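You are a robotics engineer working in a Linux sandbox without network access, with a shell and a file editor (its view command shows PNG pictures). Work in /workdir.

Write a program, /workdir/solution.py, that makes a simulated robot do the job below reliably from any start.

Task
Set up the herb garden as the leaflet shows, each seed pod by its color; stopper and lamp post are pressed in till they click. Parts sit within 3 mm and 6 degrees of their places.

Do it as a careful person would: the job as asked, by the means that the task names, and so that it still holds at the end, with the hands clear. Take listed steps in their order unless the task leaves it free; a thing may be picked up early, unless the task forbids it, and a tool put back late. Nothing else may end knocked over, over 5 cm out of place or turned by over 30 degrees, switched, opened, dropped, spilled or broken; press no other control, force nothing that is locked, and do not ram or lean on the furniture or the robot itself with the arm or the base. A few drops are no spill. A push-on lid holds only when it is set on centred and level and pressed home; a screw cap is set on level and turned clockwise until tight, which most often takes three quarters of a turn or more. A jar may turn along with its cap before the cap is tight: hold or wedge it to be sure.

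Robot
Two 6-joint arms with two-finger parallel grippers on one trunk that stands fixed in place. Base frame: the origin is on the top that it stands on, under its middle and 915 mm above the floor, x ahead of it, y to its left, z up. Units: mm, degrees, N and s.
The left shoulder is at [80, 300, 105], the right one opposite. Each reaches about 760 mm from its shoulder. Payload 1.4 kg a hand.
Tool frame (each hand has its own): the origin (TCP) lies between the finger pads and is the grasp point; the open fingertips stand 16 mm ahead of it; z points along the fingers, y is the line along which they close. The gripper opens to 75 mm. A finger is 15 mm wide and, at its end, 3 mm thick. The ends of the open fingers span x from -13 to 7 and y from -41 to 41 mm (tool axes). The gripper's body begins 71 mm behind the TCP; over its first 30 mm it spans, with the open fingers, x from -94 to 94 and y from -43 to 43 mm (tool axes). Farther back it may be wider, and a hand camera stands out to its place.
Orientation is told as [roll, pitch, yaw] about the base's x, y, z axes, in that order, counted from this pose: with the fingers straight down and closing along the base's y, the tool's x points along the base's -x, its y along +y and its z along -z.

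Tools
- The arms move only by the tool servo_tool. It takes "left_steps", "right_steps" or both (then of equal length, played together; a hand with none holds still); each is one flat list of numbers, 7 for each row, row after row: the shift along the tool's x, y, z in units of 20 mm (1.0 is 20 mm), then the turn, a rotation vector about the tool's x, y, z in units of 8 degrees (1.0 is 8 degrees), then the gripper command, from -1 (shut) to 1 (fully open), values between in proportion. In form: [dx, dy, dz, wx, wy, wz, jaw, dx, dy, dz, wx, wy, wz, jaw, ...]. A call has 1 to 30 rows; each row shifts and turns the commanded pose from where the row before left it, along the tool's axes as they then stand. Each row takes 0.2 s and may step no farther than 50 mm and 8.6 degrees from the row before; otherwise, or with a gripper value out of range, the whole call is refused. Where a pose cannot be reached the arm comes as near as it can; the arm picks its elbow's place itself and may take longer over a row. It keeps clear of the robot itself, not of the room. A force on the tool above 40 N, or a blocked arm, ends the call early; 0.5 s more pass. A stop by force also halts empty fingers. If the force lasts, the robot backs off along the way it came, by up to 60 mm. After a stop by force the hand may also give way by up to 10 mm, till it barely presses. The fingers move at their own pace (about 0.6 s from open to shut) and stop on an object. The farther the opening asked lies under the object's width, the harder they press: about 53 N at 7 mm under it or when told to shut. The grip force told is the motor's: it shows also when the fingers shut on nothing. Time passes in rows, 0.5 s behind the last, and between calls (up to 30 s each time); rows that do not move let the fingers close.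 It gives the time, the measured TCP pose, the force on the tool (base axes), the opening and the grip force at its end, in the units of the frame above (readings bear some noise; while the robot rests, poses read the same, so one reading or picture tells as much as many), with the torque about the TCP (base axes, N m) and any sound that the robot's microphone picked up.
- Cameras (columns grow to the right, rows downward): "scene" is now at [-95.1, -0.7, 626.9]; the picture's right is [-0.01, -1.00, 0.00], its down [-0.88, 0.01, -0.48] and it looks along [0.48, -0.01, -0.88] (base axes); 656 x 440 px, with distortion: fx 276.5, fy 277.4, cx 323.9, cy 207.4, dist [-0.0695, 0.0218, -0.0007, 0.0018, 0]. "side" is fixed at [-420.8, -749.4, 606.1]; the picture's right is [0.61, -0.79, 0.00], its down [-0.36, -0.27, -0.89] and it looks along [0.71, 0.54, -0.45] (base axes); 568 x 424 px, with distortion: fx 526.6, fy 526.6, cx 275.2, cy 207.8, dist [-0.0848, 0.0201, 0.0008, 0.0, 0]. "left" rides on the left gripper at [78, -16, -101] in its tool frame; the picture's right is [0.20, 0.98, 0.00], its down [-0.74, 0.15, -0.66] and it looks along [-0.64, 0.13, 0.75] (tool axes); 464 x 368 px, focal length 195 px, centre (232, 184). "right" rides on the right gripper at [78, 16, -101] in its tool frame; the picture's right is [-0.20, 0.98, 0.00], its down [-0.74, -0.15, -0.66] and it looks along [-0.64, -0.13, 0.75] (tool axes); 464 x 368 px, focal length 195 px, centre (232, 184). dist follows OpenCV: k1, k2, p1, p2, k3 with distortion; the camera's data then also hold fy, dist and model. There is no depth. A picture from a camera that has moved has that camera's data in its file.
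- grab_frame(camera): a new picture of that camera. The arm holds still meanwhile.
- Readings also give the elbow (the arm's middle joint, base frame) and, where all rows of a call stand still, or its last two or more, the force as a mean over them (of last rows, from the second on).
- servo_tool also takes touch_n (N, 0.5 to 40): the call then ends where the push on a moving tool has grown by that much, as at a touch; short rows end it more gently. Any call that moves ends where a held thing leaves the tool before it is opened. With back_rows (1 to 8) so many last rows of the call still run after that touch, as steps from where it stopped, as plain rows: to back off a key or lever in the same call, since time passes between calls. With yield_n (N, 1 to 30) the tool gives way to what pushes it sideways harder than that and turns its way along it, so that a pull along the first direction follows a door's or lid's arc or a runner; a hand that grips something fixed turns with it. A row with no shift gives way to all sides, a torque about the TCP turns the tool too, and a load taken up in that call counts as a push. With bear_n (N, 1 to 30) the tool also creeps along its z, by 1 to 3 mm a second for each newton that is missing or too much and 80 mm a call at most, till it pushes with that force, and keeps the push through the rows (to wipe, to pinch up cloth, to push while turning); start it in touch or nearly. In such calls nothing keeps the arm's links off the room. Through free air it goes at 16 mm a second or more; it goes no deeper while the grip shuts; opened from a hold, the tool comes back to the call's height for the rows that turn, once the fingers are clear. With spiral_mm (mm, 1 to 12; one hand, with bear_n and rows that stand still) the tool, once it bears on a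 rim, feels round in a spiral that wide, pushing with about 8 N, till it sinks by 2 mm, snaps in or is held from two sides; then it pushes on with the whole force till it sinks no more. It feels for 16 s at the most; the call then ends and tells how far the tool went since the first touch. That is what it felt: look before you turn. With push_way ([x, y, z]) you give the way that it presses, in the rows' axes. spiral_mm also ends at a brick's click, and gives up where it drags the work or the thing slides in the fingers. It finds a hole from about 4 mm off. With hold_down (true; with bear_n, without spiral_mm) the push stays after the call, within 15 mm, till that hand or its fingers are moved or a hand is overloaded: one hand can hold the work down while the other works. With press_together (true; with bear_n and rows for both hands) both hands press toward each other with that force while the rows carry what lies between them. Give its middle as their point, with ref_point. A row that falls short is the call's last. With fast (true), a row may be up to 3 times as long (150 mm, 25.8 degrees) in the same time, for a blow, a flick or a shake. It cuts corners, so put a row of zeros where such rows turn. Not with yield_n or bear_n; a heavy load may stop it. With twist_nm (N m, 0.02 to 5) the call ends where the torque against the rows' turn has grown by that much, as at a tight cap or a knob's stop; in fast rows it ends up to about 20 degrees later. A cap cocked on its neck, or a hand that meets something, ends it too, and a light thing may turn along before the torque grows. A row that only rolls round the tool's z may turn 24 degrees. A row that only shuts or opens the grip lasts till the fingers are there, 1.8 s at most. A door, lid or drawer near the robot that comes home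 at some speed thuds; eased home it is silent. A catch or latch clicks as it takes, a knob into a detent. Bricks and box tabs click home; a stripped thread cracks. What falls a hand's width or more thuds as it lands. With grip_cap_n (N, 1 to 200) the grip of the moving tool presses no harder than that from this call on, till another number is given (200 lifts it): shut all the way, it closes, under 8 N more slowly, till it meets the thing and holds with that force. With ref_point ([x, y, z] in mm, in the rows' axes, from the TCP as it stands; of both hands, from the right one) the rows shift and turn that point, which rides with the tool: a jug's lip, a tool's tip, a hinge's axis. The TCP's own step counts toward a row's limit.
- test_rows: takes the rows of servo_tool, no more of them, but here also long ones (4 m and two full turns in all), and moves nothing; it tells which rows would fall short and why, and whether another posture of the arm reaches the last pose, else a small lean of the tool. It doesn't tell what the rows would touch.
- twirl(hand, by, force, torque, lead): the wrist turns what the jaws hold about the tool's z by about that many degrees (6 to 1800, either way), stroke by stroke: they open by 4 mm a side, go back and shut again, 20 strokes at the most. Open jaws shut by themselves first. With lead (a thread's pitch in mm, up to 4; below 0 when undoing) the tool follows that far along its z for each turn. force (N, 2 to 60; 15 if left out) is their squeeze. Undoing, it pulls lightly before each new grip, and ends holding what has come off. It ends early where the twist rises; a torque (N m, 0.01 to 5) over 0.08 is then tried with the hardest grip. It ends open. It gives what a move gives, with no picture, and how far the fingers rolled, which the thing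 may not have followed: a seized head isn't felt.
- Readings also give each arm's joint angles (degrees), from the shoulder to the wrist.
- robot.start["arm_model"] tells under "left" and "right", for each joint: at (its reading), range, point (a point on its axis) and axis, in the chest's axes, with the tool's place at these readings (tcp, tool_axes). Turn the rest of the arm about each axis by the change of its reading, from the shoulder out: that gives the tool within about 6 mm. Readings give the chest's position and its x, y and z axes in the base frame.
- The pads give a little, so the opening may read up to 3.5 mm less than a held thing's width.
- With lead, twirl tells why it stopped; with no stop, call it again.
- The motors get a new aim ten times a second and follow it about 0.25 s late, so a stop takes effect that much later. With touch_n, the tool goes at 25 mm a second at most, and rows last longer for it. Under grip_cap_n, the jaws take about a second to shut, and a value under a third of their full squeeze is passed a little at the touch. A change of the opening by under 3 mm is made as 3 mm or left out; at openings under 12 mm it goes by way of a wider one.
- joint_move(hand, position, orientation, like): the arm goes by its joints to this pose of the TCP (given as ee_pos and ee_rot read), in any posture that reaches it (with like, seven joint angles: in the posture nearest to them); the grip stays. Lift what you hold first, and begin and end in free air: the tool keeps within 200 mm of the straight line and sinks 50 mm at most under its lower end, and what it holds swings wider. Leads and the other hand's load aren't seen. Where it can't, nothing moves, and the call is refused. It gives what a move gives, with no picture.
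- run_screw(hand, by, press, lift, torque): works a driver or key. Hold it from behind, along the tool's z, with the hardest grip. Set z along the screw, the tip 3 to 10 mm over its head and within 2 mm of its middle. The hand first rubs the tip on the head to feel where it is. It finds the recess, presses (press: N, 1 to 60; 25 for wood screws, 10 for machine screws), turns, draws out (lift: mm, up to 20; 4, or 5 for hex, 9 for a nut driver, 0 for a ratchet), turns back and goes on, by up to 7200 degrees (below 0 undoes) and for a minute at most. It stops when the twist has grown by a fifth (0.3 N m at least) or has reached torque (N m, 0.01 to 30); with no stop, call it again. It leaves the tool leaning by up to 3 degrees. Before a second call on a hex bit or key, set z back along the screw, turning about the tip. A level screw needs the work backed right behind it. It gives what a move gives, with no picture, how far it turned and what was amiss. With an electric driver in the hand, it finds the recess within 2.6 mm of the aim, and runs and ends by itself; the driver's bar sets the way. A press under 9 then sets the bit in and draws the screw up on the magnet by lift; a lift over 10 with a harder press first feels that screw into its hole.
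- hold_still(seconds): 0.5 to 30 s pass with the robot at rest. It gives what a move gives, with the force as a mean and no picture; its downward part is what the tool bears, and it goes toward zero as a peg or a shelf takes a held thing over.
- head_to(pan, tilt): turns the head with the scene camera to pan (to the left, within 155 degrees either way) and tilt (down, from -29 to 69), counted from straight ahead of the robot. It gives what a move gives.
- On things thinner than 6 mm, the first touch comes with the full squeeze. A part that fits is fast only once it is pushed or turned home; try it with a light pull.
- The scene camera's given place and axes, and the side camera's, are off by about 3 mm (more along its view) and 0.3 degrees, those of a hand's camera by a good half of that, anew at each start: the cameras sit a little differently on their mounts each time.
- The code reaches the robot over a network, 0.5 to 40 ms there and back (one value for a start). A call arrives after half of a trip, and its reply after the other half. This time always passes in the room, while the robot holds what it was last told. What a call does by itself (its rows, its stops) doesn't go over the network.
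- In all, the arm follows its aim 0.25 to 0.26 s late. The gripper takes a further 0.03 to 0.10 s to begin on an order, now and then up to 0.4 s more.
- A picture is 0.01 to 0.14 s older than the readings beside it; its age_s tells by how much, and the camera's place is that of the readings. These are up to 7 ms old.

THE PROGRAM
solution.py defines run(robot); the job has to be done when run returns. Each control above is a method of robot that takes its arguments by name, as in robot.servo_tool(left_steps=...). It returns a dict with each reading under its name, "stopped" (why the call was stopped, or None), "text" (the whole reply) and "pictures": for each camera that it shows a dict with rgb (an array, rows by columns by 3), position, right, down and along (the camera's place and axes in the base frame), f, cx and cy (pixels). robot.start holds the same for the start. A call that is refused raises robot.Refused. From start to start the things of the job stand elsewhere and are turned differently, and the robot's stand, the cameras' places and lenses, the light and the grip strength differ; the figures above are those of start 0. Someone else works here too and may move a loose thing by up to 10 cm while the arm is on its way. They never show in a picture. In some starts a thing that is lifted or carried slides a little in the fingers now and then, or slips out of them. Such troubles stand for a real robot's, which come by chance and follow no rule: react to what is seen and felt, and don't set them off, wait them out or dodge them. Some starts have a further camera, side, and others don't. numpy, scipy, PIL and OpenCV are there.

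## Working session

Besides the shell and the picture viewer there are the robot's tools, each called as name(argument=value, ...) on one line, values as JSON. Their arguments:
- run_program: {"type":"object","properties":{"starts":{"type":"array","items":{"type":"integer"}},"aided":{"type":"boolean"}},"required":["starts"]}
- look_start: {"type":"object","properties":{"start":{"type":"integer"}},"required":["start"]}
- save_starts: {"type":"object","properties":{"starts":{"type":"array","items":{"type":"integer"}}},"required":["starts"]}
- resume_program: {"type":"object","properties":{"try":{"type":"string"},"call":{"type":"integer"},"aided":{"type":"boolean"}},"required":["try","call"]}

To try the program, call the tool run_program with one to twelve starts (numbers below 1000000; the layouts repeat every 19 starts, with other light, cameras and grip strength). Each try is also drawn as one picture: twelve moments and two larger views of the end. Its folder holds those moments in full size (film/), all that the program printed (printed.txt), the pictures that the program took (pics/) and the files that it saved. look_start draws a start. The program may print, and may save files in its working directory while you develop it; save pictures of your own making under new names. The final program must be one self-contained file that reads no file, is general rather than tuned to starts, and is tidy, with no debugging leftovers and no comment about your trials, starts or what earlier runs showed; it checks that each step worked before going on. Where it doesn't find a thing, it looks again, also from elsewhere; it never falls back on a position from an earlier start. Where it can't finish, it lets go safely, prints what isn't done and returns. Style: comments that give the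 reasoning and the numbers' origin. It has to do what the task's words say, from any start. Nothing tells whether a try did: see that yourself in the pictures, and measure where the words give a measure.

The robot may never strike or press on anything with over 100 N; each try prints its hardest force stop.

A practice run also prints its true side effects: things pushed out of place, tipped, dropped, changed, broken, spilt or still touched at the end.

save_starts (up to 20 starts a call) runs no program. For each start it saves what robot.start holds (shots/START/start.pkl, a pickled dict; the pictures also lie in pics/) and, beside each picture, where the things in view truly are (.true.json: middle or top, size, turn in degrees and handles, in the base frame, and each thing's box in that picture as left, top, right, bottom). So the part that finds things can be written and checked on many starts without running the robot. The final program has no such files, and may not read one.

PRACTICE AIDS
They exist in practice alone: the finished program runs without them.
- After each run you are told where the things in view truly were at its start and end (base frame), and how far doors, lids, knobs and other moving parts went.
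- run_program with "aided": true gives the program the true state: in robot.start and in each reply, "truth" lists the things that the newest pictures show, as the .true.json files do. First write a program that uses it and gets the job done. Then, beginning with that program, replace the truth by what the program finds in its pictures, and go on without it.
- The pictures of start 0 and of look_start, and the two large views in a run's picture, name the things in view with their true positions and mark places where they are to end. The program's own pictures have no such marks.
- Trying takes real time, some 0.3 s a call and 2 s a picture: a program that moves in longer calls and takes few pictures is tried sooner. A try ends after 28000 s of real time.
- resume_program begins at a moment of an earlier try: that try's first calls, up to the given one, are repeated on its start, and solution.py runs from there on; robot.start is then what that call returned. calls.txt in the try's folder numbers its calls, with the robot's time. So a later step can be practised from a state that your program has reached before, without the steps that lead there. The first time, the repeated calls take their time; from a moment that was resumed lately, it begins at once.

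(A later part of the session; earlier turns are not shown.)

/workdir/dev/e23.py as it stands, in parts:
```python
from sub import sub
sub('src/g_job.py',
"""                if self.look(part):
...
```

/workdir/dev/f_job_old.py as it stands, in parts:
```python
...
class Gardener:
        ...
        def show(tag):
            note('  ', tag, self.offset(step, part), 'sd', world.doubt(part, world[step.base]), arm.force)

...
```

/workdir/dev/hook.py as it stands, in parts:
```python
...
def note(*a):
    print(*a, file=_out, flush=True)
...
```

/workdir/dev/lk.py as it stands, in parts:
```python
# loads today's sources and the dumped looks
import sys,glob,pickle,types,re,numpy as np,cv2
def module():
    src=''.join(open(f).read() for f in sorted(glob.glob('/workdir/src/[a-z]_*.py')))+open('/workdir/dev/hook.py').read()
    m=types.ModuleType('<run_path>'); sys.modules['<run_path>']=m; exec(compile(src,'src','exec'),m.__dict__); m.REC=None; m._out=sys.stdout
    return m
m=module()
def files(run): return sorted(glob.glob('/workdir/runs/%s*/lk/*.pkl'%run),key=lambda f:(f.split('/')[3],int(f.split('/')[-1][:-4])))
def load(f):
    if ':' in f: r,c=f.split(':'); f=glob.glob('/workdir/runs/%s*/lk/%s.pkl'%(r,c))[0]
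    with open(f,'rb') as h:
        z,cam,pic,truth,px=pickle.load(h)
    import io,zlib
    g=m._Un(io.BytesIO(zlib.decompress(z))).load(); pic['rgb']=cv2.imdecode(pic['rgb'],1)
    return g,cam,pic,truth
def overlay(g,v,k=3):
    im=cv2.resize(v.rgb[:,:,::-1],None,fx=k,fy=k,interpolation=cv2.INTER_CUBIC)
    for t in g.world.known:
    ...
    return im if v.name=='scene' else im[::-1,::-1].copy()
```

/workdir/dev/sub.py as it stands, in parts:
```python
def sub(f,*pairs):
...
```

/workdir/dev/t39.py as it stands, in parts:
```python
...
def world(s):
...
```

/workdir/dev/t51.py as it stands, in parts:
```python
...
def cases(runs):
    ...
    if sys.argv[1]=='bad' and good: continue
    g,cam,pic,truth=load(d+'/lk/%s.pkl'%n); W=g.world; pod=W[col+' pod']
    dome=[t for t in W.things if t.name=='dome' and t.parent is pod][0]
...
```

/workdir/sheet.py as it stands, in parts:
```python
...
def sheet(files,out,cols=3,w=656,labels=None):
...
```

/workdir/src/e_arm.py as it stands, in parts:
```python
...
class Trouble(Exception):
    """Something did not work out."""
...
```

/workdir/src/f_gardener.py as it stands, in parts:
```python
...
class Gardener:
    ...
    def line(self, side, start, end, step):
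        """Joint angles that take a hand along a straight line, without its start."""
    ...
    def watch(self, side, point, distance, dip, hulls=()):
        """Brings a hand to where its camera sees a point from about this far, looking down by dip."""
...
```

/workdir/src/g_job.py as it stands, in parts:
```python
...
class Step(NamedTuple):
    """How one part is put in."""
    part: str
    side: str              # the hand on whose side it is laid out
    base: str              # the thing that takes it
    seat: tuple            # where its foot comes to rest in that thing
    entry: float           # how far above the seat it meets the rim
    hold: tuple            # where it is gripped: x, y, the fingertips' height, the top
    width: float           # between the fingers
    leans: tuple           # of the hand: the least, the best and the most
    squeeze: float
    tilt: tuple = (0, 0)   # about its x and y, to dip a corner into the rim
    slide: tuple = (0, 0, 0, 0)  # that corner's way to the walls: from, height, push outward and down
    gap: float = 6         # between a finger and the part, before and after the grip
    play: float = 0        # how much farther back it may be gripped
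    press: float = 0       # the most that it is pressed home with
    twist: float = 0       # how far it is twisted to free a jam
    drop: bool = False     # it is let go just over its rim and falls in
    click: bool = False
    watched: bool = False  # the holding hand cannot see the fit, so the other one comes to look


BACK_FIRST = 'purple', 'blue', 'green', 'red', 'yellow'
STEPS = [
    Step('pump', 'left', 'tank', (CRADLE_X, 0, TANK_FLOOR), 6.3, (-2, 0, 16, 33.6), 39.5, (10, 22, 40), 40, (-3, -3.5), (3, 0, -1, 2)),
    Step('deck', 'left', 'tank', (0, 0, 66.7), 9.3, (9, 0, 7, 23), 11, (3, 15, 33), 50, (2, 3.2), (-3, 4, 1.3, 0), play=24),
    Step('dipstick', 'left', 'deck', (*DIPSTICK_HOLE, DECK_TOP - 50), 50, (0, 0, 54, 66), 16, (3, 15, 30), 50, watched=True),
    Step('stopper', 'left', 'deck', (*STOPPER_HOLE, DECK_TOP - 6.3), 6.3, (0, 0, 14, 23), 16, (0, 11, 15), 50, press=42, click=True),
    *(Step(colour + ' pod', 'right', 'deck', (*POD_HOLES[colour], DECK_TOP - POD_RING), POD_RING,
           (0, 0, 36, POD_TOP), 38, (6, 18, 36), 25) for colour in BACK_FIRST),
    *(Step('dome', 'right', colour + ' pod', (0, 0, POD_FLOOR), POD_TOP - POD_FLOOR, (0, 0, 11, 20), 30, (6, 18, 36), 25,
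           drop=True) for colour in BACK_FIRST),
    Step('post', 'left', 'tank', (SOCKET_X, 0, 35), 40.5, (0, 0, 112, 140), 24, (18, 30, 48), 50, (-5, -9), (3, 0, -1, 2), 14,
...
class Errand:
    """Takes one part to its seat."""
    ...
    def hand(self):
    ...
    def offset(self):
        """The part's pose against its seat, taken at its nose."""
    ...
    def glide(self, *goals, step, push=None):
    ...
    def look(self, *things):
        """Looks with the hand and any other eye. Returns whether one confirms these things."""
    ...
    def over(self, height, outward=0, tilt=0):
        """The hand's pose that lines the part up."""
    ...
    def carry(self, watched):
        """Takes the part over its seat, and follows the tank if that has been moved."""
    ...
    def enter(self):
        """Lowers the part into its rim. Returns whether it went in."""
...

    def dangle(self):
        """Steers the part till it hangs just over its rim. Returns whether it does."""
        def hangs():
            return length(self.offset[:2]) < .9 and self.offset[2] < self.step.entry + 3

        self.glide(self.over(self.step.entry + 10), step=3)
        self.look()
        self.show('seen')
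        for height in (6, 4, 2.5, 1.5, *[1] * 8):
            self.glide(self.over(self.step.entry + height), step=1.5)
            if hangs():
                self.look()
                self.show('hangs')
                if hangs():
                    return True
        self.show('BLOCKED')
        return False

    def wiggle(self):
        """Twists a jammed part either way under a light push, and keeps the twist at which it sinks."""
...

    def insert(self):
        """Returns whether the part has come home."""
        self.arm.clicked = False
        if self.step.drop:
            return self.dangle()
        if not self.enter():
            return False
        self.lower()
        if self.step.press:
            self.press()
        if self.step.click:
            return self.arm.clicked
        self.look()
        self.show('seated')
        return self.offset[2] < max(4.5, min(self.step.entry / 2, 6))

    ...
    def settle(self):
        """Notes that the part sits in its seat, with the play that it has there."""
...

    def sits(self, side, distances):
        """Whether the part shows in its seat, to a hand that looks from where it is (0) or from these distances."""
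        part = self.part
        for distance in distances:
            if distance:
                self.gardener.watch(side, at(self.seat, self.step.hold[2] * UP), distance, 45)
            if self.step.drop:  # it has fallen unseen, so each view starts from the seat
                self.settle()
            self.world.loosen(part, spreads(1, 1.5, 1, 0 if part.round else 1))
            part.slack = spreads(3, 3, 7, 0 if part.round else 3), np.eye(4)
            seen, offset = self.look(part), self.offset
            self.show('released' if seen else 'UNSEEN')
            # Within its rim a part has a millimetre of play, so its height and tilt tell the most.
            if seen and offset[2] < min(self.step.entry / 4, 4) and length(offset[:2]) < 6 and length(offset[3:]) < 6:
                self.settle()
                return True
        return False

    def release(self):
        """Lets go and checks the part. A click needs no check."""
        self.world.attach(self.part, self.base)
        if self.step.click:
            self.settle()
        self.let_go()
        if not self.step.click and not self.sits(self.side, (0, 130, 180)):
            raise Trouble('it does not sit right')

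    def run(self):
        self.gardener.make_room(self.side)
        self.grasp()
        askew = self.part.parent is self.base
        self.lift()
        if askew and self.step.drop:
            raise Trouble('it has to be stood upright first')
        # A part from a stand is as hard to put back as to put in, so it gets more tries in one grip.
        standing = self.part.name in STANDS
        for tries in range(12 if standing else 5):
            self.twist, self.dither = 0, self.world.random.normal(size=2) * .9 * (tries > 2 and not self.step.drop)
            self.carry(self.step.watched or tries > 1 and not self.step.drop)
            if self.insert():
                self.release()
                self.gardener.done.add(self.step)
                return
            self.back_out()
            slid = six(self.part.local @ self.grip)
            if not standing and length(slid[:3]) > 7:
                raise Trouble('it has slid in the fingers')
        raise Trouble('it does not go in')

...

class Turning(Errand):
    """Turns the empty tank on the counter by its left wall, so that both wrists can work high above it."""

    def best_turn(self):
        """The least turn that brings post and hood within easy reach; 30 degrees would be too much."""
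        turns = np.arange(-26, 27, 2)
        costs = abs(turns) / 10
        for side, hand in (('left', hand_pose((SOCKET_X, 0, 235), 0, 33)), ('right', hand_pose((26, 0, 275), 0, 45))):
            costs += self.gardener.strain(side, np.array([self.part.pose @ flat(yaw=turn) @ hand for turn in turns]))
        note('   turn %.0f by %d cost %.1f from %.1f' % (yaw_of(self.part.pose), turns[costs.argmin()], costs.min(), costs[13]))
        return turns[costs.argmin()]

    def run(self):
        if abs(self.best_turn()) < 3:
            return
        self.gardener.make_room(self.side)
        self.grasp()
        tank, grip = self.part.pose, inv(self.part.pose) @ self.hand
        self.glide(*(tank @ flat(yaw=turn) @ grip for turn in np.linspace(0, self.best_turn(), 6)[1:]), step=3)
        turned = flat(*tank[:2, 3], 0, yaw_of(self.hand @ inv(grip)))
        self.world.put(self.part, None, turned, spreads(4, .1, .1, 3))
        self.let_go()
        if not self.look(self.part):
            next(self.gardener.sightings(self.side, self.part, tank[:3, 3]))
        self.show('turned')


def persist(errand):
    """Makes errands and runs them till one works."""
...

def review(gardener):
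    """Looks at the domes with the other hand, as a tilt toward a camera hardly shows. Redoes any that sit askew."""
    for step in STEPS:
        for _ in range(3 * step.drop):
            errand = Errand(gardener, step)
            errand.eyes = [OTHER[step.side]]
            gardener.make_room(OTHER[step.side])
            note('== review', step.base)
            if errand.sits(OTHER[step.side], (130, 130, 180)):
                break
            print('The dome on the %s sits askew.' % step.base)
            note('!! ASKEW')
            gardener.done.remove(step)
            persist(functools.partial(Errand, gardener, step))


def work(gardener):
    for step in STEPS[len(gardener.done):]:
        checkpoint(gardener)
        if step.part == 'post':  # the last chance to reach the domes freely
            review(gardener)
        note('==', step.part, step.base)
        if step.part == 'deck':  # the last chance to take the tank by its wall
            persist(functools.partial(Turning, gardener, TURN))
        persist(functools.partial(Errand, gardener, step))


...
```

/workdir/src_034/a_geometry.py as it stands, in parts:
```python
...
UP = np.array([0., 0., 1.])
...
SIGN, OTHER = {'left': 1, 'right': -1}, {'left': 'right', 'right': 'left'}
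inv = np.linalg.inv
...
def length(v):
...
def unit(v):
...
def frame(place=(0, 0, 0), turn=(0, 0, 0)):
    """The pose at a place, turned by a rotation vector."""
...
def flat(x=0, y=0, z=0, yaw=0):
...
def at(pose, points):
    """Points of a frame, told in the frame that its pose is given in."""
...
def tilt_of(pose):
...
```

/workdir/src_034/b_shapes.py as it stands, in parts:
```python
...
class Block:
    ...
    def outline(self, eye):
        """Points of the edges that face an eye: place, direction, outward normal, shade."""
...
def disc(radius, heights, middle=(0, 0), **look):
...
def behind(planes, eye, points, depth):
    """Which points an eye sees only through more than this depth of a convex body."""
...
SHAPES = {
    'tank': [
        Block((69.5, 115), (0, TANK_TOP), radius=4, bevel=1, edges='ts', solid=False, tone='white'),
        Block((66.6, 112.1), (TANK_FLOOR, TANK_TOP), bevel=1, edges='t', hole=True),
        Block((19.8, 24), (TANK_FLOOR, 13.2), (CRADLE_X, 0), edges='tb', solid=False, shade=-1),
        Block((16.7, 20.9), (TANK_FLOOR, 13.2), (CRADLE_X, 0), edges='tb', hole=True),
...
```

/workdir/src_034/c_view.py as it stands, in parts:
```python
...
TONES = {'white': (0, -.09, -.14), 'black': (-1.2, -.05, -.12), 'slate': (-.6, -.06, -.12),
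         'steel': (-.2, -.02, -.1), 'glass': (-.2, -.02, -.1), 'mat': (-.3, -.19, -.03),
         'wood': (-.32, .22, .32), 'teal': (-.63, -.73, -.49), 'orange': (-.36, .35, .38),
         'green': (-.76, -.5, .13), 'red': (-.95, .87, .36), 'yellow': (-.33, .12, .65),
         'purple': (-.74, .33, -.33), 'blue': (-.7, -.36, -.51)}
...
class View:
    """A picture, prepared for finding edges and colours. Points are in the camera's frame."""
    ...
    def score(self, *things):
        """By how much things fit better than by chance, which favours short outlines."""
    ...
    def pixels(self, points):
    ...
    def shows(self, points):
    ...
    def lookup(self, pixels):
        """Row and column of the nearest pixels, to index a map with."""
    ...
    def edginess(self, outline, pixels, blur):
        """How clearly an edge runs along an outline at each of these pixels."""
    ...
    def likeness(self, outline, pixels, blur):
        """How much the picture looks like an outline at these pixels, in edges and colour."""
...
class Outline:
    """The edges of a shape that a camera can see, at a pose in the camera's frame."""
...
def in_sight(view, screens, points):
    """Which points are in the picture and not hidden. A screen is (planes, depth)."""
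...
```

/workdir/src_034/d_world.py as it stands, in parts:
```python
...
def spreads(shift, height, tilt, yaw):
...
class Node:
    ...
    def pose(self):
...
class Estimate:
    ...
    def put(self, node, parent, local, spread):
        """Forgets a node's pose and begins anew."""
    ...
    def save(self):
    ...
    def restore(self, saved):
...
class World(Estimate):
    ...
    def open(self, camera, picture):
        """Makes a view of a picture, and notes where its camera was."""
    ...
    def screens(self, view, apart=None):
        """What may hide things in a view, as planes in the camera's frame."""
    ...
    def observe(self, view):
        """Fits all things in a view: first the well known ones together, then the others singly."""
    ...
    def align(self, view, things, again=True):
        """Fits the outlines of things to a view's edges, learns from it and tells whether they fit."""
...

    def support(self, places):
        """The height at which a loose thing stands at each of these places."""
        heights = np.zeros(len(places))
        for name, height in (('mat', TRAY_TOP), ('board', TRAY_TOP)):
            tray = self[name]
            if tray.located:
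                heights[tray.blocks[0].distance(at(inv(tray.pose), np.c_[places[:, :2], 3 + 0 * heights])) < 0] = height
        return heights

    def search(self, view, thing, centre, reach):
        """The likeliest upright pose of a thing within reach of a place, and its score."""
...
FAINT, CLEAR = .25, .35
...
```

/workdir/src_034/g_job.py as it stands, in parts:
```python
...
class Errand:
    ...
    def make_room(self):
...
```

```bash
cd /workdir/dev; cat > t52.py <<'E'
# stores the scores of all hypotheses per view, grouped by episode
from t51 import *
def poll(W,v,dome,pod,sp,H):
    b=W.save(); out=[]
    for p in H:
        W.restore(b); v.fits.pop(dome,0)
        W.put(dome,pod,m.flat(0,0,m.POD_FLOOR)@p,sp[m.tilt_of(p)>1])
        W.align(v,[dome]); l=W.outline(v,dome)
        out.append((v.score(dome),np.average(v.likeness(l,l.pixels,1),weights=l.weights) if l.weights.sum()>0 else 0))
    W.restore(b); return np.array(out)
H=[m.flat(z=-.7)]+[m.flat(yaw=a)@m.frame((-sh,0,zz),(0,tilt,0)) for tilt,zz,sh in ((22,3.1,4.6),(46,5.9,1)) for a in range(0,360,20)]
SP=[(m.spreads(.6,.4,.5,0),m.spreads(.6,.4,2,0)),]
R={}; last={}
for d,n,col,z,t,l in cases(sys.argv[1:]):
    g,cam,pic,truth=load(d+'/lk/%s.pkl'%n); W=g.world; pod=W[col+' pod']
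    dome=[t for t in W.things if t.name=='dome' and t.parent is pod][0]
    dome.slack=None; W.put(dome,pod,m.flat(0,0,m.POD_FLOOR),m.spreads(.5,.3,.3,0)); dome.located=False
    v=W.open(cam,pic); W.observe(v)
    R.setdefault((d[-8:],col,z==76 and t<2,t if t>1 else 0),[]).append((n,cam,[poll(W,v,dome,pod,sp,H) for sp in SP],m.inv(pod.pose)@v.camera.pose))
pickle.dump(R,open('/tmp/t52.pkl','wb'))
E
time python t52.py 037; cat > t53.py <<'E'
import pickle,numpy as np
R=pickle.load(open('/tmp/t52.pkl','rb'))
for k in (0,1):
  for name,pick in (('1 view',lambda V:[[v] for v in V]),('L+R',lambda V:[[a,b] for a in V if a[1]=='right' for b in V if b[1]=='left']),('all',lambda V:[V]*(len(V)>1))):
    D={True:[],False:[]}
    for key,V in R.items():
        for S in pick(V):
            s=np.mean([v[2][0][:,k] for v in S],0); D[key[2]].append((s[0]-s[1:].max(),s[0]))
    for g in D:
        a=np.array(D[g]); print('edge' if k==0 else 'like',name,'seated' if g else 'leaning',len(a),'diff',np.percentile(a[:,0],[0,2,10,50,90,98,100]).round(2),'seat',np.percentile(a[:,1],[0,10,50,100]).round(2))
E
python t53.py
```

```text
Traceback (most recent call last):
  File "/workdir/dev/t52.py", line 19, in <module>
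    R.setdefault((d[-8:],col,z==76 and t<2,t if t>1 else 0),[]).append((n,cam,[poll(W,v,dome,pod,sp,H) for sp in SP],m.inv(pod.pose)@v.camera.pose))
                                                                               ~~~~^^^^^^^^^^^^^^^^^^^
  File "/workdir/dev/t52.py", line 7, in poll
    W.put(dome,pod,m.flat(0,0,m.POD_FLOOR)@p,sp[m.tilt_of(p)>1])
                                             ~~^^^^^^^^^^^^^^^^
TypeError: tuple indices must be integers or slices, not numpy.bool

real	0m1.138s
user	0m1.748s
sys	0m0.123s
Traceback (most recent call last):
  File "/workdir/dev/t53.py", line 2, in <module>
    R=pickle.load(open('/tmp/t52.pkl','rb'))
                  ~~~~^^^^^^^^^^^^^^^^^^^^^
FileNotFoundError: [Errno 2] No such file or directory: '/tmp/t52.pkl'
```

```bash
cd /workdir/dev; sed -i 's/sp\[m.tilt_of(p)>1\]/sp[int(m.tilt_of(p)>1)]/' t52.py; time python t52.py 037 && python t53.py
```

```text
edge 1 view seated 104 diff [-0.1  -0.08 -0.05 -0.01  0.03  0.05  0.06] seat [0.14 0.26 0.34 0.45]
edge 1 view leaning 44 diff [-0.53 -0.43 -0.4  -0.26 -0.11 -0.05 -0.03] seat [-0.2  -0.07  0.06  0.36]
edge L+R seated 50 diff [-0.04 -0.04 -0.03  0.01  0.03  0.04  0.04] seat [0.25 0.28 0.33 0.42]
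edge L+R leaning 14 diff [-0.27 -0.26 -0.25 -0.18 -0.08 -0.06 -0.06] seat [-0.04  0.05  0.22  0.31]
edge all seated 50 diff [-0.04 -0.04 -0.03  0.01  0.03  0.04  0.04] seat [0.25 0.28 0.33 0.42]
edge all leaning 14 diff [-0.41 -0.4  -0.36 -0.25 -0.16 -0.08 -0.05] seat [-0.09 -0.06  0.07  0.31]
like 1 view seated 104 diff [-0.11 -0.04 -0.01  0.03  0.07  0.09  0.12] seat [0.16 0.37 0.65 1.14]
like 1 view leaning 44 diff [-0.65 -0.58 -0.51 -0.25 -0.06 -0.03 -0.03] seat [0.03 0.12 0.27 0.66]
like L+R seated 50 diff [0.01 0.02 0.05 0.09 0.19 0.21 0.21] seat [0.33 0.42 0.66 0.97]
like L+R leaning 14 diff [-0.41 -0.39 -0.31 -0.12 -0.06 -0.04 -0.03] seat [0.2  0.29 0.36 0.45]
like all seated 50 diff [0.01 0.02 0.05 0.09 0.19 0.21 0.21] seat [0.33 0.42 0.66 0.97]
like all leaning 14 diff [-0.56 -0.53 -0.44 -0.28 -0.1  -0.09 -0.09] seat [0.12 0.21 0.28 0.58]
real	3m39.440s
user	6m32.359s
sys	0m1.982s
```

```bash
cd /workdir/dev; cat > t54.py <<'E'
# area test: which pixels of the pod's top does the dome veil
from t51 import *
H=[m.flat()]+[m.flat(yaw=a)@m.frame((-sh,0,zz),(0,tilt,0)) for tilt,zz,sh in ((22,3.1,4.6),(46,5.9,1)) for a in range(0,360,20)]
R={}
for d,n,col,z,t,l in cases(sys.argv[1:]):
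    g,cam,pic,truth=load(d+'/lk/%s.pkl'%n); W=g.world; pod=W[col+' pod']
    dome=[t for t in W.things if t.name=='dome' and t.parent is pod][0]
    dome.slack=None; W.put(dome,pod,m.flat(0,0,m.POD_FLOOR),m.spreads(.5,.3,.3,0))
    v=W.open(cam,pic); W.observe(v)
    seat=m.inv(v.camera.pose)@pod.pose@m.flat(0,0,m.POD_FLOOR)
    P=np.mgrid[-24:24.1:1,-24:24.1:1,:1].reshape(3,-1).T+(0,0,6.6)
    pts=m.at(seat,P); ok=m.in_sight(v,W.screens(v,dome),pts+.0)
    R.setdefault((d[-8:],col,z==76 and t<2,t if t>1 else 0),[]).append((n,cam,(v.image-v.counter)[v.lookup(v.pixels(pts))],ok,m.inv(seat)[:3,3],P))
pickle.dump(R,open('/tmp/t54.pkl','wb'))
E
time python t54.py 037 035
cat > t55.py <<'E'
from lk import *
R=pickle.load(open('/tmp/t54.pkl','rb'))
H=[m.flat()]+[m.flat(yaw=a)@m.frame((-sh,0,zz),(0,tilt,0)) for tilt,zz,sh in ((22,3.1,4.6),(46,5.9,1)) for a in range(0,360,20)]
def sc(v,col,rad,mode,top,depth,R0):
    n,cam,c,ok,eye,P=v; k=ok&(m.length(P[:,:2])<rad); P=P[k]; c=c[k]
    if len(P)<100: return np.zeros(len(H))
    tone=np.array(m.TONES[col]); x=c[:,1:]@m.unit(tone[1:])/m.length(tone[1:])
    if mode==1: x=x-.5*c[:,0]
    if mode==2: x=x-c[:,0]
    if mode==3: x=(x-.5*c[:,0]); x=np.clip(x,*np.percentile(x,[30,85]))
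    B=m.disc(R0,(0,top)); out=[]
    for h in H:
        e=m.at(m.inv(h),eye); p=m.at(m.inv(h),P); p=p+(p-e)*.06
        bare=~m.behind(B.planes,e,p,depth); out.append(np.corrcoef(bare,x)[0,1] if bare.any() else 0)
    return np.array(out)
if __name__=='__main__':
 for par in [(18.5,0,25,1,15),(18.5,1,25,1,15),(18.5,2,25,1,15),(18.5,3,25,1,15),(18.5,1,25,1,14.5),(18,1,25,4,15),(18,3,25,1,14.5)]:
  S={key:[(v[1],sc(v,key[1],*par),v[0]) for v in V] for key,V in R.items()}
  print(par)
  for name,pick in (('1 view',lambda V:[[v] for v in V]),('L+R',lambda V:[[a,b] for a in V if a[0]=='right' for b in V if b[0]=='left'])):
    D={True:[],False:[]}
    for key,V in S.items():
        for T in pick(V):
            s=np.mean([v[1] for v in T],0); D[key[2]].append((s[0]-s[1:].max(),s[0]))
    for g in D:
        a=np.array(D[g]); print('  ',name,'seated' if g else 'leaning',len(a),'diff',np.percentile(a[:,0],[0,2,10,50,90,98,100]).round(2).tolist(),'seat',np.percentile(a[:,1],[0,10,50,100]).round(2).tolist())
E
python t55.py
```

```text
(18.5, 0, 25, 1, 15)
   1 view seated 199 diff [-0.22, -0.21, -0.17, -0.1, -0.02, 0.03, 0.06] seat [0.57, 0.61, 0.74, 0.86]
   1 view leaning 47 diff [-0.6, -0.52, -0.48, -0.33, -0.14, -0.08, 0.01] seat [0.26, 0.36, 0.51, 0.76]
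   L+R seated 57 diff [-0.14, -0.12, -0.09, -0.05, 0.01, 0.03, 0.03] seat [0.61, 0.64, 0.74, 0.8]
   L+R leaning 14 diff [-0.46, -0.45, -0.43, -0.28, -0.14, -0.12, -0.12] seat [0.36, 0.41, 0.61, 0.73]
(18.5, 1, 25, 1, 15)
   1 view seated 199 diff [-0.22, -0.21, -0.18, -0.11, -0.02, 0.03, 0.06] seat [0.57, 0.62, 0.72, 0.83]
   1 view leaning 47 diff [-0.65, -0.59, -0.54, -0.36, -0.14, -0.09, 0.01] seat [0.22, 0.33, 0.49, 0.71]
   L+R seated 57 diff [-0.13, -0.12, -0.1, -0.05, 0.01, 0.04, 0.04] seat [0.61, 0.64, 0.72, 0.78]
   L+R leaning 14 diff [-0.56, -0.53, -0.43, -0.29, -0.14, -0.13, -0.13] seat [0.3, 0.36, 0.58, 0.69]
(18.5, 2, 25, 1, 15)
   1 view seated 199 diff [-0.23, -0.21, -0.18, -0.11, -0.03, 0.03, 0.05] seat [0.56, 0.62, 0.69, 0.8]
   1 view leaning 47 diff [-0.68, -0.62, -0.59, -0.36, -0.12, -0.08, 0.01] seat [0.19, 0.29, 0.47, 0.69]
   L+R seated 57 diff [-0.13, -0.12, -0.1, -0.05, 0.01, 0.03, 0.04] seat [0.6, 0.63, 0.7, 0.76]
   L+R leaning 14 diff [-0.61, -0.58, -0.47, -0.29, -0.14, -0.14, -0.14] seat [0.26, 0.33, 0.56, 0.65]
(18.5, 3, 25, 1, 15)
   1 view seated 199 diff [-0.37, -0.26, -0.23, -0.19, -0.12, -0.07, -0.03] seat [0.47, 0.56, 0.63, 0.74]
   1 view leaning 47 diff [-0.65, -0.6, -0.57, -0.32, -0.12, -0.07, -0.05] seat [0.23, 0.33, 0.49, 0.66]
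   L+R seated 57 diff [-0.18, -0.16, -0.15, -0.11, -0.06, -0.05, -0.04] seat [0.53, 0.56, 0.65, 0.69]
   L+R leaning 14 diff [-0.58, -0.54, -0.42, -0.19, -0.12, -0.1, -0.1] seat [0.31, 0.38, 0.55, 0.63]
(18.5, 1, 25, 1, 14.5)
   1 view seated 199 diff [-0.16, -0.15, -0.12, -0.06, 0.0, 0.05, 0.08] seat [0.63, 0.7, 0.78, 0.87]
   1 view leaning 47 diff [-0.64, -0.55, -0.48, -0.33, -0.09, -0.05, 0.07] seat [0.25, 0.38, 0.55, 0.77]
   L+R seated 57 diff [-0.1, -0.09, -0.06, -0.02, 0.03, 0.05, 0.05] seat [0.67, 0.71, 0.79, 0.83]
   L+R leaning 14 diff [-0.52, -0.49, -0.39, -0.25, -0.11, -0.1, -0.1] seat [0.35, 0.43, 0.63, 0.74]
(18, 1, 25, 4, 15)
   1 view seated 199 diff [-0.13, -0.11, -0.07, 0.01, 0.1, 0.15, 0.18] seat [0.64, 0.68, 0.78, 0.91]
   1 view leaning 47 diff [-0.58, -0.57, -0.5, -0.24, -0.02, 0.07, 0.13] seat [0.31, 0.37, 0.55, 0.82]
   L+R seated 57 diff [-0.05, -0.04, -0.01, 0.06, 0.11, 0.12, 0.13] seat [0.68, 0.71, 0.8, 0.86]
   L+R leaning 14 diff [-0.48, -0.44, -0.33, -0.14, -0.03, -0.02, -0.02] seat [0.38, 0.44, 0.63, 0.75]
(18, 3, 25, 1, 14.5)
   1 view seated 199 diff [-0.41, -0.36, -0.28, -0.19, -0.09, -0.05, -0.01] seat [0.43, 0.52, 0.6, 0.7]
   1 view leaning 47 diff [-0.68, -0.67, -0.57, -0.3, -0.1, -0.05, -0.0] seat [0.22, 0.33, 0.46, 0.64]
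   L+R seated 57 diff [-0.29, -0.27, -0.24, -0.08, -0.05, -0.03, -0.03] seat [0.49, 0.51, 0.62, 0.66]
   L+R leaning 14 diff [-0.59, -0.54, -0.41, -0.19, -0.1, -0.08, -0.08] seat [0.31, 0.38, 0.48, 0.59]
real	3m34.158s
user	6m18.937s
sys	0m1.911s
```

```bash
cd /workdir/dev; cat > t56.py <<'E'
from t55 import *
sys.path.insert(0,'/workdir')
from sheet import sheet
ims=[];L=[]
items=[(k,v) for k,V in R.items() for v in V]
good=[i for i in items if i[0][2]][::12][:16]; bad=[i for i in items if not i[0][2] and i[0][3]<30]
bad=[b for b in bad if b[0][0] in('start116','start113')]+bad[::3]
for k,v in good+bad[:16]:
    n,cam,c,ok,eye,P=v; tone=np.array(m.TONES[k[1]]); x=c[:,1:]@m.unit(tone[1:])/m.length(tone[1:])
    im=np.clip(x*170+40,0,255).reshape(49,49).astype(np.uint8); im=cv2.cvtColor(cv2.resize(im,None,fx=4,fy=4,interpolation=cv2.INTER_CUBIC),cv2.COLOR_GRAY2BGR)
    a=np.degrees(np.arctan2(eye[0],eye[1])); im=cv2.warpAffine(im,cv2.getRotationMatrix2D((97.5,97.5),a-90+180,1),(196,196))[::-1].copy()
    for r in (15.4,19.1): cv2.circle(im,(98,98),int(r*4),(0,0,255),1)
    ims.append(im);L.append('%s t%d %s dip%d'%(k[1][:3],k[3],cam[0],np.degrees(np.arcsin(eye[2]/m.length(eye)))))
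sheet(ims,'/workdir/v/a.png',8,196,L)
E
rm -f ../v/a.png; python t56.py; ls ../v/a.png
```

```text
../v/a.png
```

View /workdir/v/a.png

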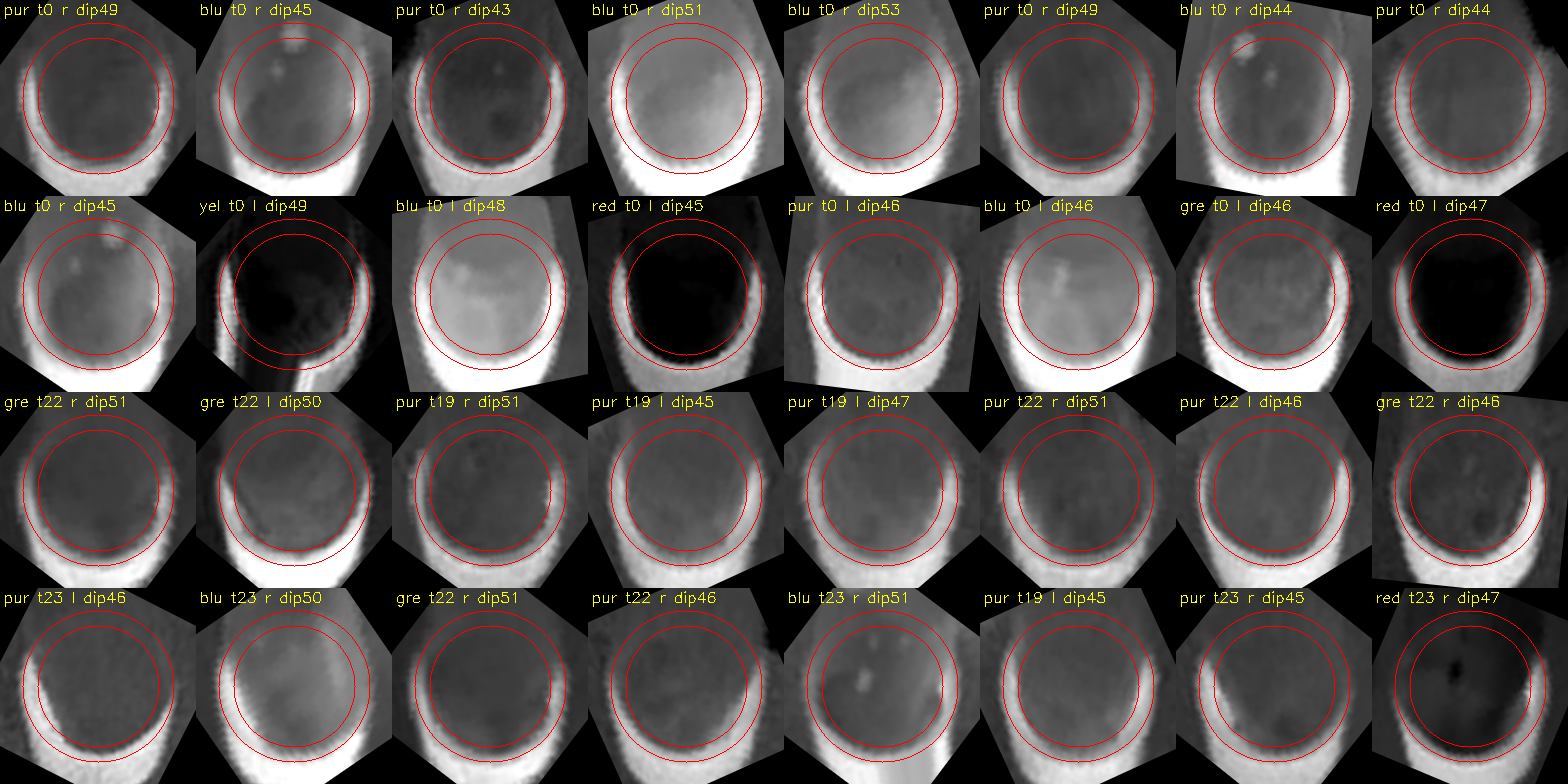

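```bash
cd /workdir/dev; cat > t57.py <<'E'
# keeps views ready for rigid hypotheses
from t51 import *
R={}
for d,n,col,z,t,l in cases(sys.argv[1:]):
    g,cam,pic,truth=load(d+'/lk/%s.pkl'%n); W=g.world; pod=W[col+' pod']
    dome=[t for t in W.things if t.name=='dome' and t.parent is pod][0]
    dome.slack=None; W.put(dome,pod,m.flat(0,0,m.POD_FLOOR),m.spreads(.5,.3,.3,0)); dome.located=False
    v=W.open(cam,pic); W.observe(v)
    seat=m.inv(v.camera.pose)@pod.pose@m.flat(0,0,m.POD_FLOOR)
    R.setdefault((d[-12:],col,z==76 and t<2,t if t>1 else 0),[]).append((n,cam,pic,v.counter,seat,W.screens(v,dome)))
pickle.dump(R,open('/tmp/t57.pkl','wb'))
E
time python t57.py 037 035
cat > t58.py <<'E'
from lk import *
import time
R=pickle.load(open('/tmp/t57.pkl','rb'))
def hyps(z0,leans):
    S=[m.flat(x,y,z0) for x in (-.8,0,.8) for y in (-.8,0,.8)]
    return S+[m.flat(yaw=a)@m.frame((-sh,0,zz),(0,tilt,0)) for tilt,zz,sh in leans for a in range(0,360,20)]
H=hyps(-.7,((19,2.8,3.8),(23,3.2,4.7),(46,5.9,1)))
out={}
for key,V in R.items():
    if key[0][:3] in ('035','35_','5_s') and 0: continue
    for n,cam,pic,counter,seat,scr in V:
        v=m.View(pic); v.counter=counter; s=[]
        for h in H:
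            l=m.Outline(v,m.SHAPES['dome'],seat@h,scr); w=l.weights
            s.append((v.edginess(l,l.pixels,1)@w,v.likeness(l,l.pixels,1)@w,w.sum()))
        out.setdefault(key,[]).append((cam,np.array(s),n))
pickle.dump(out,open('/tmp/t58.pkl','wb'))
E
time python t58.py
cat > t59.py <<'E'
import pickle,numpy as np
S=pickle.load(open('/tmp/t58.pkl','rb'))
for k in (0,1):
  for name,pick in (('1 view',lambda V:[[v] for v in V]),('L+R',lambda V:[[a,b] for a in V if a[0]=='right' for b in V if b[0]=='left'])):
    D={True:[],False:[]}
    for key,V in S.items():
        for T in pick(V):
            s=np.sum([v[1] for v in T],0); s=s[:,k]/s[:,2].clip(1); D[key[2]].append((s[:9].max()-s[9:].max(),s[:9].max()))
    for g in D:
        a=np.array(D[g]); print('edge' if k==0 else 'like',name,'seated' if g else 'leaning',len(a),'diff',np.percentile(a[:,0],[0,2,10,50,90,98,100]).round(2).tolist(),'seat',np.percentile(a[:,1],[0,10,50,100]).round(2).tolist())
E
python t59.py
```

```text
edge 1 view seated 199 diff [-0.04, -0.02, 0.05, 0.15, 0.25, 0.29, 0.33] seat [0.43, 0.58, 0.68, 0.78]
edge 1 view leaning 47 diff [-0.45, -0.39, -0.31, -0.21, -0.08, -0.04, -0.01] seat [0.15, 0.27, 0.38, 0.59]
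edge L+R seated 50 diff [0.05, 0.07, 0.1, 0.17, 0.24, 0.26, 0.26] seat [0.5, 0.6, 0.65, 0.72]
edge L+R leaning 14 diff [-0.3, -0.29, -0.27, -0.22, -0.14, -0.12, -0.12] seat [0.25, 0.29, 0.41, 0.52]
like 1 view seated 199 diff [-0.09, 0.01, 0.06, 0.21, 0.43, 0.58, 0.69] seat [0.18, 0.4, 0.59, 1.15]
like 1 view leaning 47 diff [-0.61, -0.55, -0.41, -0.2, -0.09, -0.02, -0.02] seat [0.05, 0.1, 0.26, 0.56]
like L+R seated 50 diff [0.07, 0.08, 0.17, 0.31, 0.45, 0.48, 0.51] seat [0.34, 0.44, 0.65, 0.93]
like L+R leaning 14 diff [-0.32, -0.31, -0.29, -0.18, -0.11, -0.11, -0.11] seat [0.16, 0.18, 0.24, 0.34]
real	3m39.680s
user	6m23.762s
sys	0m2.511s

real	0m58.364s
user	0m56.511s
sys	0m1.751s
```

```bash
cd /workdir/dev; cat t45.py | head -30; python t45.py 037 2>&1 | cut -c1-220 | head -60
```

```text
from lk import *
for d in sorted(glob.glob('/workdir/runs/%s*'%sys.argv[1])):
    run=d.split('/')[-1]; last={}; tags={}; part=''
    for l in open(d+'/out.txt'):
        w=l.split()
        if w and w[0]=='==': part=w[1][:4]+w[2][:3]
        if w and w[0]=='look': n=int(w[1]); tags[n]=part
        elif w and w[0] in('hover','seen','IN','BLOCKED','seated','released'): tags[n]+=':'+w[0]
    out=[]
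    for f in files(run):
        if f.split('/')[3]!=run: continue
        z,cam,pic,truth,px=pickle.load(open(f,'rb')); n=int(f.split('/')[-1][:-4]); ev=[]
        deck=[x for x in truth if 'deck' in x['name']]
        for x in truth:
            if 'pod' in x['name'] and 'deck' not in x['name'] and x['centre'][2]==61 and deck:
                k=x['name'][:5]; y=x['yaw']-deck[0]['yaw']
                if k in last and abs(y-last[k])>2.5: ev.append(int(y-last[k]))
                last[k]=y
        if ev: out.append('%d %s %s'%(n,tags.get(n),str(ev).replace(' ','')))
    print(run,' | '.join(out)[:420])
037_start109 450 domegre [18,5]
037_start110 
037_start111 
037_start112 
037_start113 
037_start114 579 hoodpos [-6]
037_start115 386 domepur [-7]
037_start116 405 domered [-3]
037_start117 
037_start20 200 bluepod:released [-3] | 520 hoodpos [-21,-9,-8,-9,9]
037_start44 
037_start45 
```

```bash
cd /workdir; python - <<'E'
import glob,re,numpy as np
for d in sorted(glob.glob('runs/037_*')):
    L=open(d+'/out.txt').read().split('\n'); part=None; prov=False; out=[]; nh=0;ng=0;last=None
    for l in L:
        w=l.split()
        if not w: continue
        if w[0]=='==': part=w[1]
        if part!='dome': continue
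        if w[0]=='seen': nh=0; ng=0
        if w[0]=='glide': ng+=1
        if w[0]=='provoke': prov=True
        if w[0]=='hangs': nh+=1; last=[float(x) for x in re.findall(r'-?\d+\.?\d*',l.split(']')[0])]
        if w[0]=='BLOCKED': out.append('BLOCKED')
        if w[0] in('released','UNSEEN') and last:
            t=re.search(r'z(\d+) t(\d+)',l)
            out.append('%s%.1f/%.0f%s%s'%('P' if prov else '',np.hypot(*last[:2]),last[2],'' if prov else '(%d,%d)'%(ng,nh),'' if t[1]=='76' and int(t[2])<2 else ' X')); prov=False; last=None
    print(d[9:],' | '.join(out))
E
```

```text
start109 P3.1/8 | 0.3/9(9,2) | P2.0/7 | P3.0/8 | P2.8/8
start110 P2.5/10 | 0.9/8(5,1) | P3.1/7 | 0.9/8(9,4) | P1.7/8
start111 P4.7/8 X | P4.6/10 | P5.1/7 X | 0.6/8(13,4) | 0.7/9(9,2) | P2.7/8
start112 P4.8/8 X | P4.6/8 X | 0.3/9(5,1) | 0.7/8(5,1) | P3.3/9 X | 0.6/9(5,2) | 0.7/10(3,1)
start113 0.8/8(4,1) | 0.7/8(11,3) | P3.4/9 X | P2.8/8 | 0.7/7(6,2)
start114 P4.6/7 X | BLOCKED | 0.8/7(5,1) | P3.9/8 X | 0.5/9(4,1) | 0.4/9(4,1) | P4.2/10 | P3.8/8 X
start115 P5.3/9 X | 0.7/10(11,1) | P3.3/8 | BLOCKED | 0.9/10(11,3) | P0.7/7
start116 P3.3/11 X | 0.4/8(6,2) | P1.5/9 | P3.6/9 X | 0.9/8(6,2) | P3.0/10
start117 P1.8/7 | P2.8/7 | P3.6/11 | P2.2/10 | 0.5/8(6,2)
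start20 P1.8/8 | P2.1/8 | P2.2/7 | BLOCKED | BLOCKED | 0.4/8(13,8) | P3.6/7
start44 P3.2/10 | P2.0/8 | P2.4/10 | P3.5/9 | 0.5/9(5,2)
start45 P3.4/8 X | 0.4/10(3,1) | P2.2/9 | 0.8/9(6,2) | P3.6/8 X | 0.4/8(7,3) | P3.7/9
```

```bash
cd /workdir; python - <<'E'
import glob,re,collections
n=collections.Counter()
for d in sorted(glob.glob('runs/0[123]*')):
    try: L=open(d+'/out.txt').read().split('\n')
    except: continue
    part=None
    for i,l in enumerate(L):
        w=l.split()
        if not w: continue
        if w[0]=='==': part=w[2] if w[2]=='pod' else w[1]
        if w[:2]==['in','hand']: n[part]+=1
        if 'slipped' in l and 'TROUBLE' in l or 'has slid' in l: print(d,part,l,'|',L[i-1][:150])
print(n)
E
```

```text
runs/028_start8 pump !! TROUBLE it slipped out of the fingers |       text: stopped in row 6 (left hand): the held thing left the tool; the commanded pose is now the measured one
runs/030_start20 pump !! TROUBLE it slipped out of the fingers |       text: stopped in row 5 (left hand): the held thing left the tool; the commanded pose is now the measured one
runs/034_start20 pump !! TROUBLE it slipped out of the fingers |       text: stopped in row 4 (left hand): the held thing left the tool; the commanded pose is now the measured one
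runs/034_start20 pump !! TROUBLE it slipped out of the fingers |       text: stopped in row 5 (left hand): the held thing left the tool; the commanded pose is now the measured one
runs/034_start21 hood !! TROUBLE it slipped out of the fingers |       text: stopped in row 5 (right hand): the held thing left the tool; the commanded pose is now the measured one
runs/034_start8 pump !! TROUBLE it slipped out of the fingers |       text: stopped in row 5 (left hand): the held thing left the tool; the commanded pose is now the measured one
runs/035_start103 dome !! TROUBLE it has slid in the fingers |    glide [ 0.2  0.7 -0.9  0.  -0.2 -0.1] [-4.7 -7.  -3.9]
runs/035_start108 dome !! TROUBLE it has slid in the fingers |    glide [-3.7 -0.2 -3.   0.1 -0.6 -0. ] [-2.9 -6.4 -3.3]
Counter({'dome': 282, 'pod': 279, 'pump': 67, 'deck': 65, 'stopper': 60, 'dipstick': 59, 'post': 54, 'hood': 47})
```

```bash
cd /workdir; cp -r src src_037; cat dev/sub.py; cat > /tmp/e1.py <<'E'
from sub import sub
sub('src/g_job.py',
"""    drop: bool = False     # it is let go just over its rim and falls in
""","",
"""(0, 0, 11, 20), 30, (6, 18, 36), 25,
           drop=True) for colour in BACK_FIRST),""","""(0, 0, 11, 20), 30, (6, 18, 36), 25)
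      for colour in BACK_FIRST),""",
'''    def dangle(self):
        """Steers the part till it hangs just over its rim. Returns whether it does."""
        def hangs():
            return length(self.offset[:2]) < .9 and self.offset[2] < self.step.entry + 3

        self.glide(self.over(self.step.entry + 10), step=3)
        self.look()
        self.show('seen')
        for height in (6, 4, 2.5, 1.5, *[1] * 8):
            self.glide(self.over(self.step.entry + height), step=1.5)
            if hangs():
                self.look()
                self.show('hangs')
                if hangs():
                    return True
        self.show('BLOCKED')
        return False

''','',
'''    def insert(self):
        """Returns whether the part has come home."""
        self.arm.clicked = False
        if self.step.drop:
            return self.dangle()
        if not self.enter():''','''    def insert(self, misses):
        """Takes the part to its seat. Returns whether it has come home."""
        # After a few misses the other hand comes to look, and then the aim is varied.
        self.twist, self.dither = 0, self.world.random.normal(size=2) * .9 * (misses > 2)
        self.carry(self.step.watched or misses > 1)
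        self.arm.clicked = False
        if not self.enter():''',
'''    def sits(self, side, distances):
        """Whether the part shows in its seat, to a hand that looks from where it is (0) or from these distances."""
        part = self.part
        for distance in distances:
            if distance:
                self.gardener.watch(side, at(self.seat, self.step.hold[2] * UP), distance, 45)
            if self.step.drop:  # it has fallen unseen, so each view starts from the seat
                self.settle()
''','''    def watch(self, side, distance):
        """Brings a hand's camera to bear on the seated part."""
        self.gardener.watch(side, at(self.seat, self.step.hold[2] * UP), distance, 45)

    def sits(self):
        """Whether the part shows in its seat, from where the hand is or else from elsewhere."""
        part = self.part
        for distance in (0, 130, 180):
            if distance:
                self.watch(self.side, distance)
''',
"not self.sits(self.side, (0, 130, 180)):","not self.sits():",
'''        askew = self.part.parent is self.base
        self.lift()
        if askew and self.step.drop:
            raise Trouble('it has to be stood upright first')
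''','''        self.lift()
''',
'''        for tries in range(12 if standing else 5):
            self.twist, self.dither = 0, self.world.random.normal(size=2) * .9 * (tries > 2 and not self.step.drop)
            self.carry(self.step.watched or tries > 1 and not self.step.drop)
            if self.insert():''','''        for misses in range(12 if standing else 5):
            if self.insert(misses):''',
'''class Turning(Errand):''','''class Dropping(Errand):
    """Drops a dome in from just over its rim. Set down there in the fingers, it makes the light pod rattle and spin."""

    # The ways in which a dome comes to rest over its seat, as measured in close-up pictures:
    # upright within its play, or leaning any way round with one side on the rim.
    UPRIGHT = [flat(x, y, -.7) for x in (-.8, 0, .8) for y in (-.8, 0, .8)]
    RESTS = UPRIGHT + [flat(yaw=way) @ frame((-back, 0, height), (0, tilt, 0)) @ flat(yaw=-way)
                       for tilt, back, height in ((19, 3.8, 2.8), (23, 4.7, 3.2), (46, 1, 5.9))
                       for way in range(0, 360, 20)]

    @property
    def hangs(self):
        """Whether the dome would fall in. The rim's chamfer catches it from 3 mm off; half of that is kept in hand."""
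        return length(self.offset[:2]) < 1.4 and self.offset[2] < self.step.entry + 3

    def lift(self):
        leaning = self.part.parent is self.base
        super().lift()
        if leaning:  # its tilt in the fingers is hard to see, so it is set down and gripped anew
            raise Trouble('it has to be stood upright first')

    def insert(self, misses):
        self.carry(False)
        self.glide(self.over(self.step.entry + 10), step=3)
        self.look()
        self.show('seen')
        for height in (6, 4, 2.5, *[1.5] * 9):
            self.glide(self.over(self.step.entry + height), step=1.5)
            if self.hangs:
                self.look()
                self.show('hangs')
                if self.hangs:
                    return True
        self.show('BLOCKED')
        return False

    def sits(self):
        """Tries all rests on the pictures. A lean toward a camera hardly shows, so in doubt the hands take turns."""
        gardener, part, sums = self.gardener, self.part, 0
        for side, distance in ((self.side, 0), (OTHER[self.side], 130), (self.side, 130), (OTHER[self.side], 180)):
            self.settle()
            if distance:
                gardener.make_room(side)
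                self.watch(side, distance)
            part.located = False  # so that it does not sway the fit of its pod
            view = gardener.look(side)
            sums += self.world.rate(view, part, self.seat @ self.RESTS)
            scores = sums[:, 0] / sums[:, 1].clip(20)
            upright, leaning = scores[:len(self.UPRIGHT)].max(), scores[len(self.UPRIGHT):].max()
            note('   poll %s upright %.2f leaning %.2f tilt %.0f' % (side, upright, leaning, tilt_of(self.RESTS[scores.argmax()])))
            self.show('polled')
            if abs(upright - leaning) > .08 and scores.max() > .45 and (upright > leaning or distance):
                break
        self.settle()
        part.local = part.local @ self.RESTS[scores.argmax()]
        return upright > max(leaning, CLEAR)


class Turning(Errand):''',
'''def review(gardener):
    """Looks at the domes with the other hand, as a tilt toward a camera hardly shows. Redoes any that sit askew."""
    for step in STEPS:
        for _ in range(3 * step.drop):
            errand = Errand(gardener, step)
            errand.eyes = [OTHER[step.side]]
            gardener.make_room(OTHER[step.side])
            note('== review', step.base)
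            if errand.sits(OTHER[step.side], (130, 130, 180)):
                break
            print('The dome on the %s sits askew.' % step.base)
            note('!! ASKEW')
            gardener.done.remove(step)
            persist(functools.partial(Errand, gardener, step))


''','',
'''        if step.part == 'post':  # the last chance to reach the domes freely
            review(gardener)
''','',
'''TURN))
        persist(functools.partial(Errand, gardener, step))''','''TURN))
        persist(functools.partial(Dropping if step.part == 'dome' else Errand, gardener, step))''')
sub('src/d_world.py',
'''    def support(self, places):''','''    def rate(self, view, thing, poses):
        """For each of some poses of a thing: how clearly its edges show in a view, summed, and over how many points."""
        back, screens = inv(view.camera.pose), self.screens(view, thing)
        lines = [Outline(view, thing.blocks, back @ pose, screens) for pose in poses]
        return np.array([(view.edginess(line, line.pixels, 1) @ line.weights, line.weights.sum()) for line in lines])

    def support(self, places):''')
E
PYTHONPATH=/workdir/dev:$PYTHONPATH python /tmp/e1.py && python build.py && grep -n "drop" src/g_job.py
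```

```text
def sub(f,*pairs):
    f='/workdir/'+f;s=open(f).read()
    for a,b in zip(pairs[::2],pairs[1::2]):
        assert a in s,a
        s=s.replace(a,b)
    open(f,'w').write(s)
1838 lines
```

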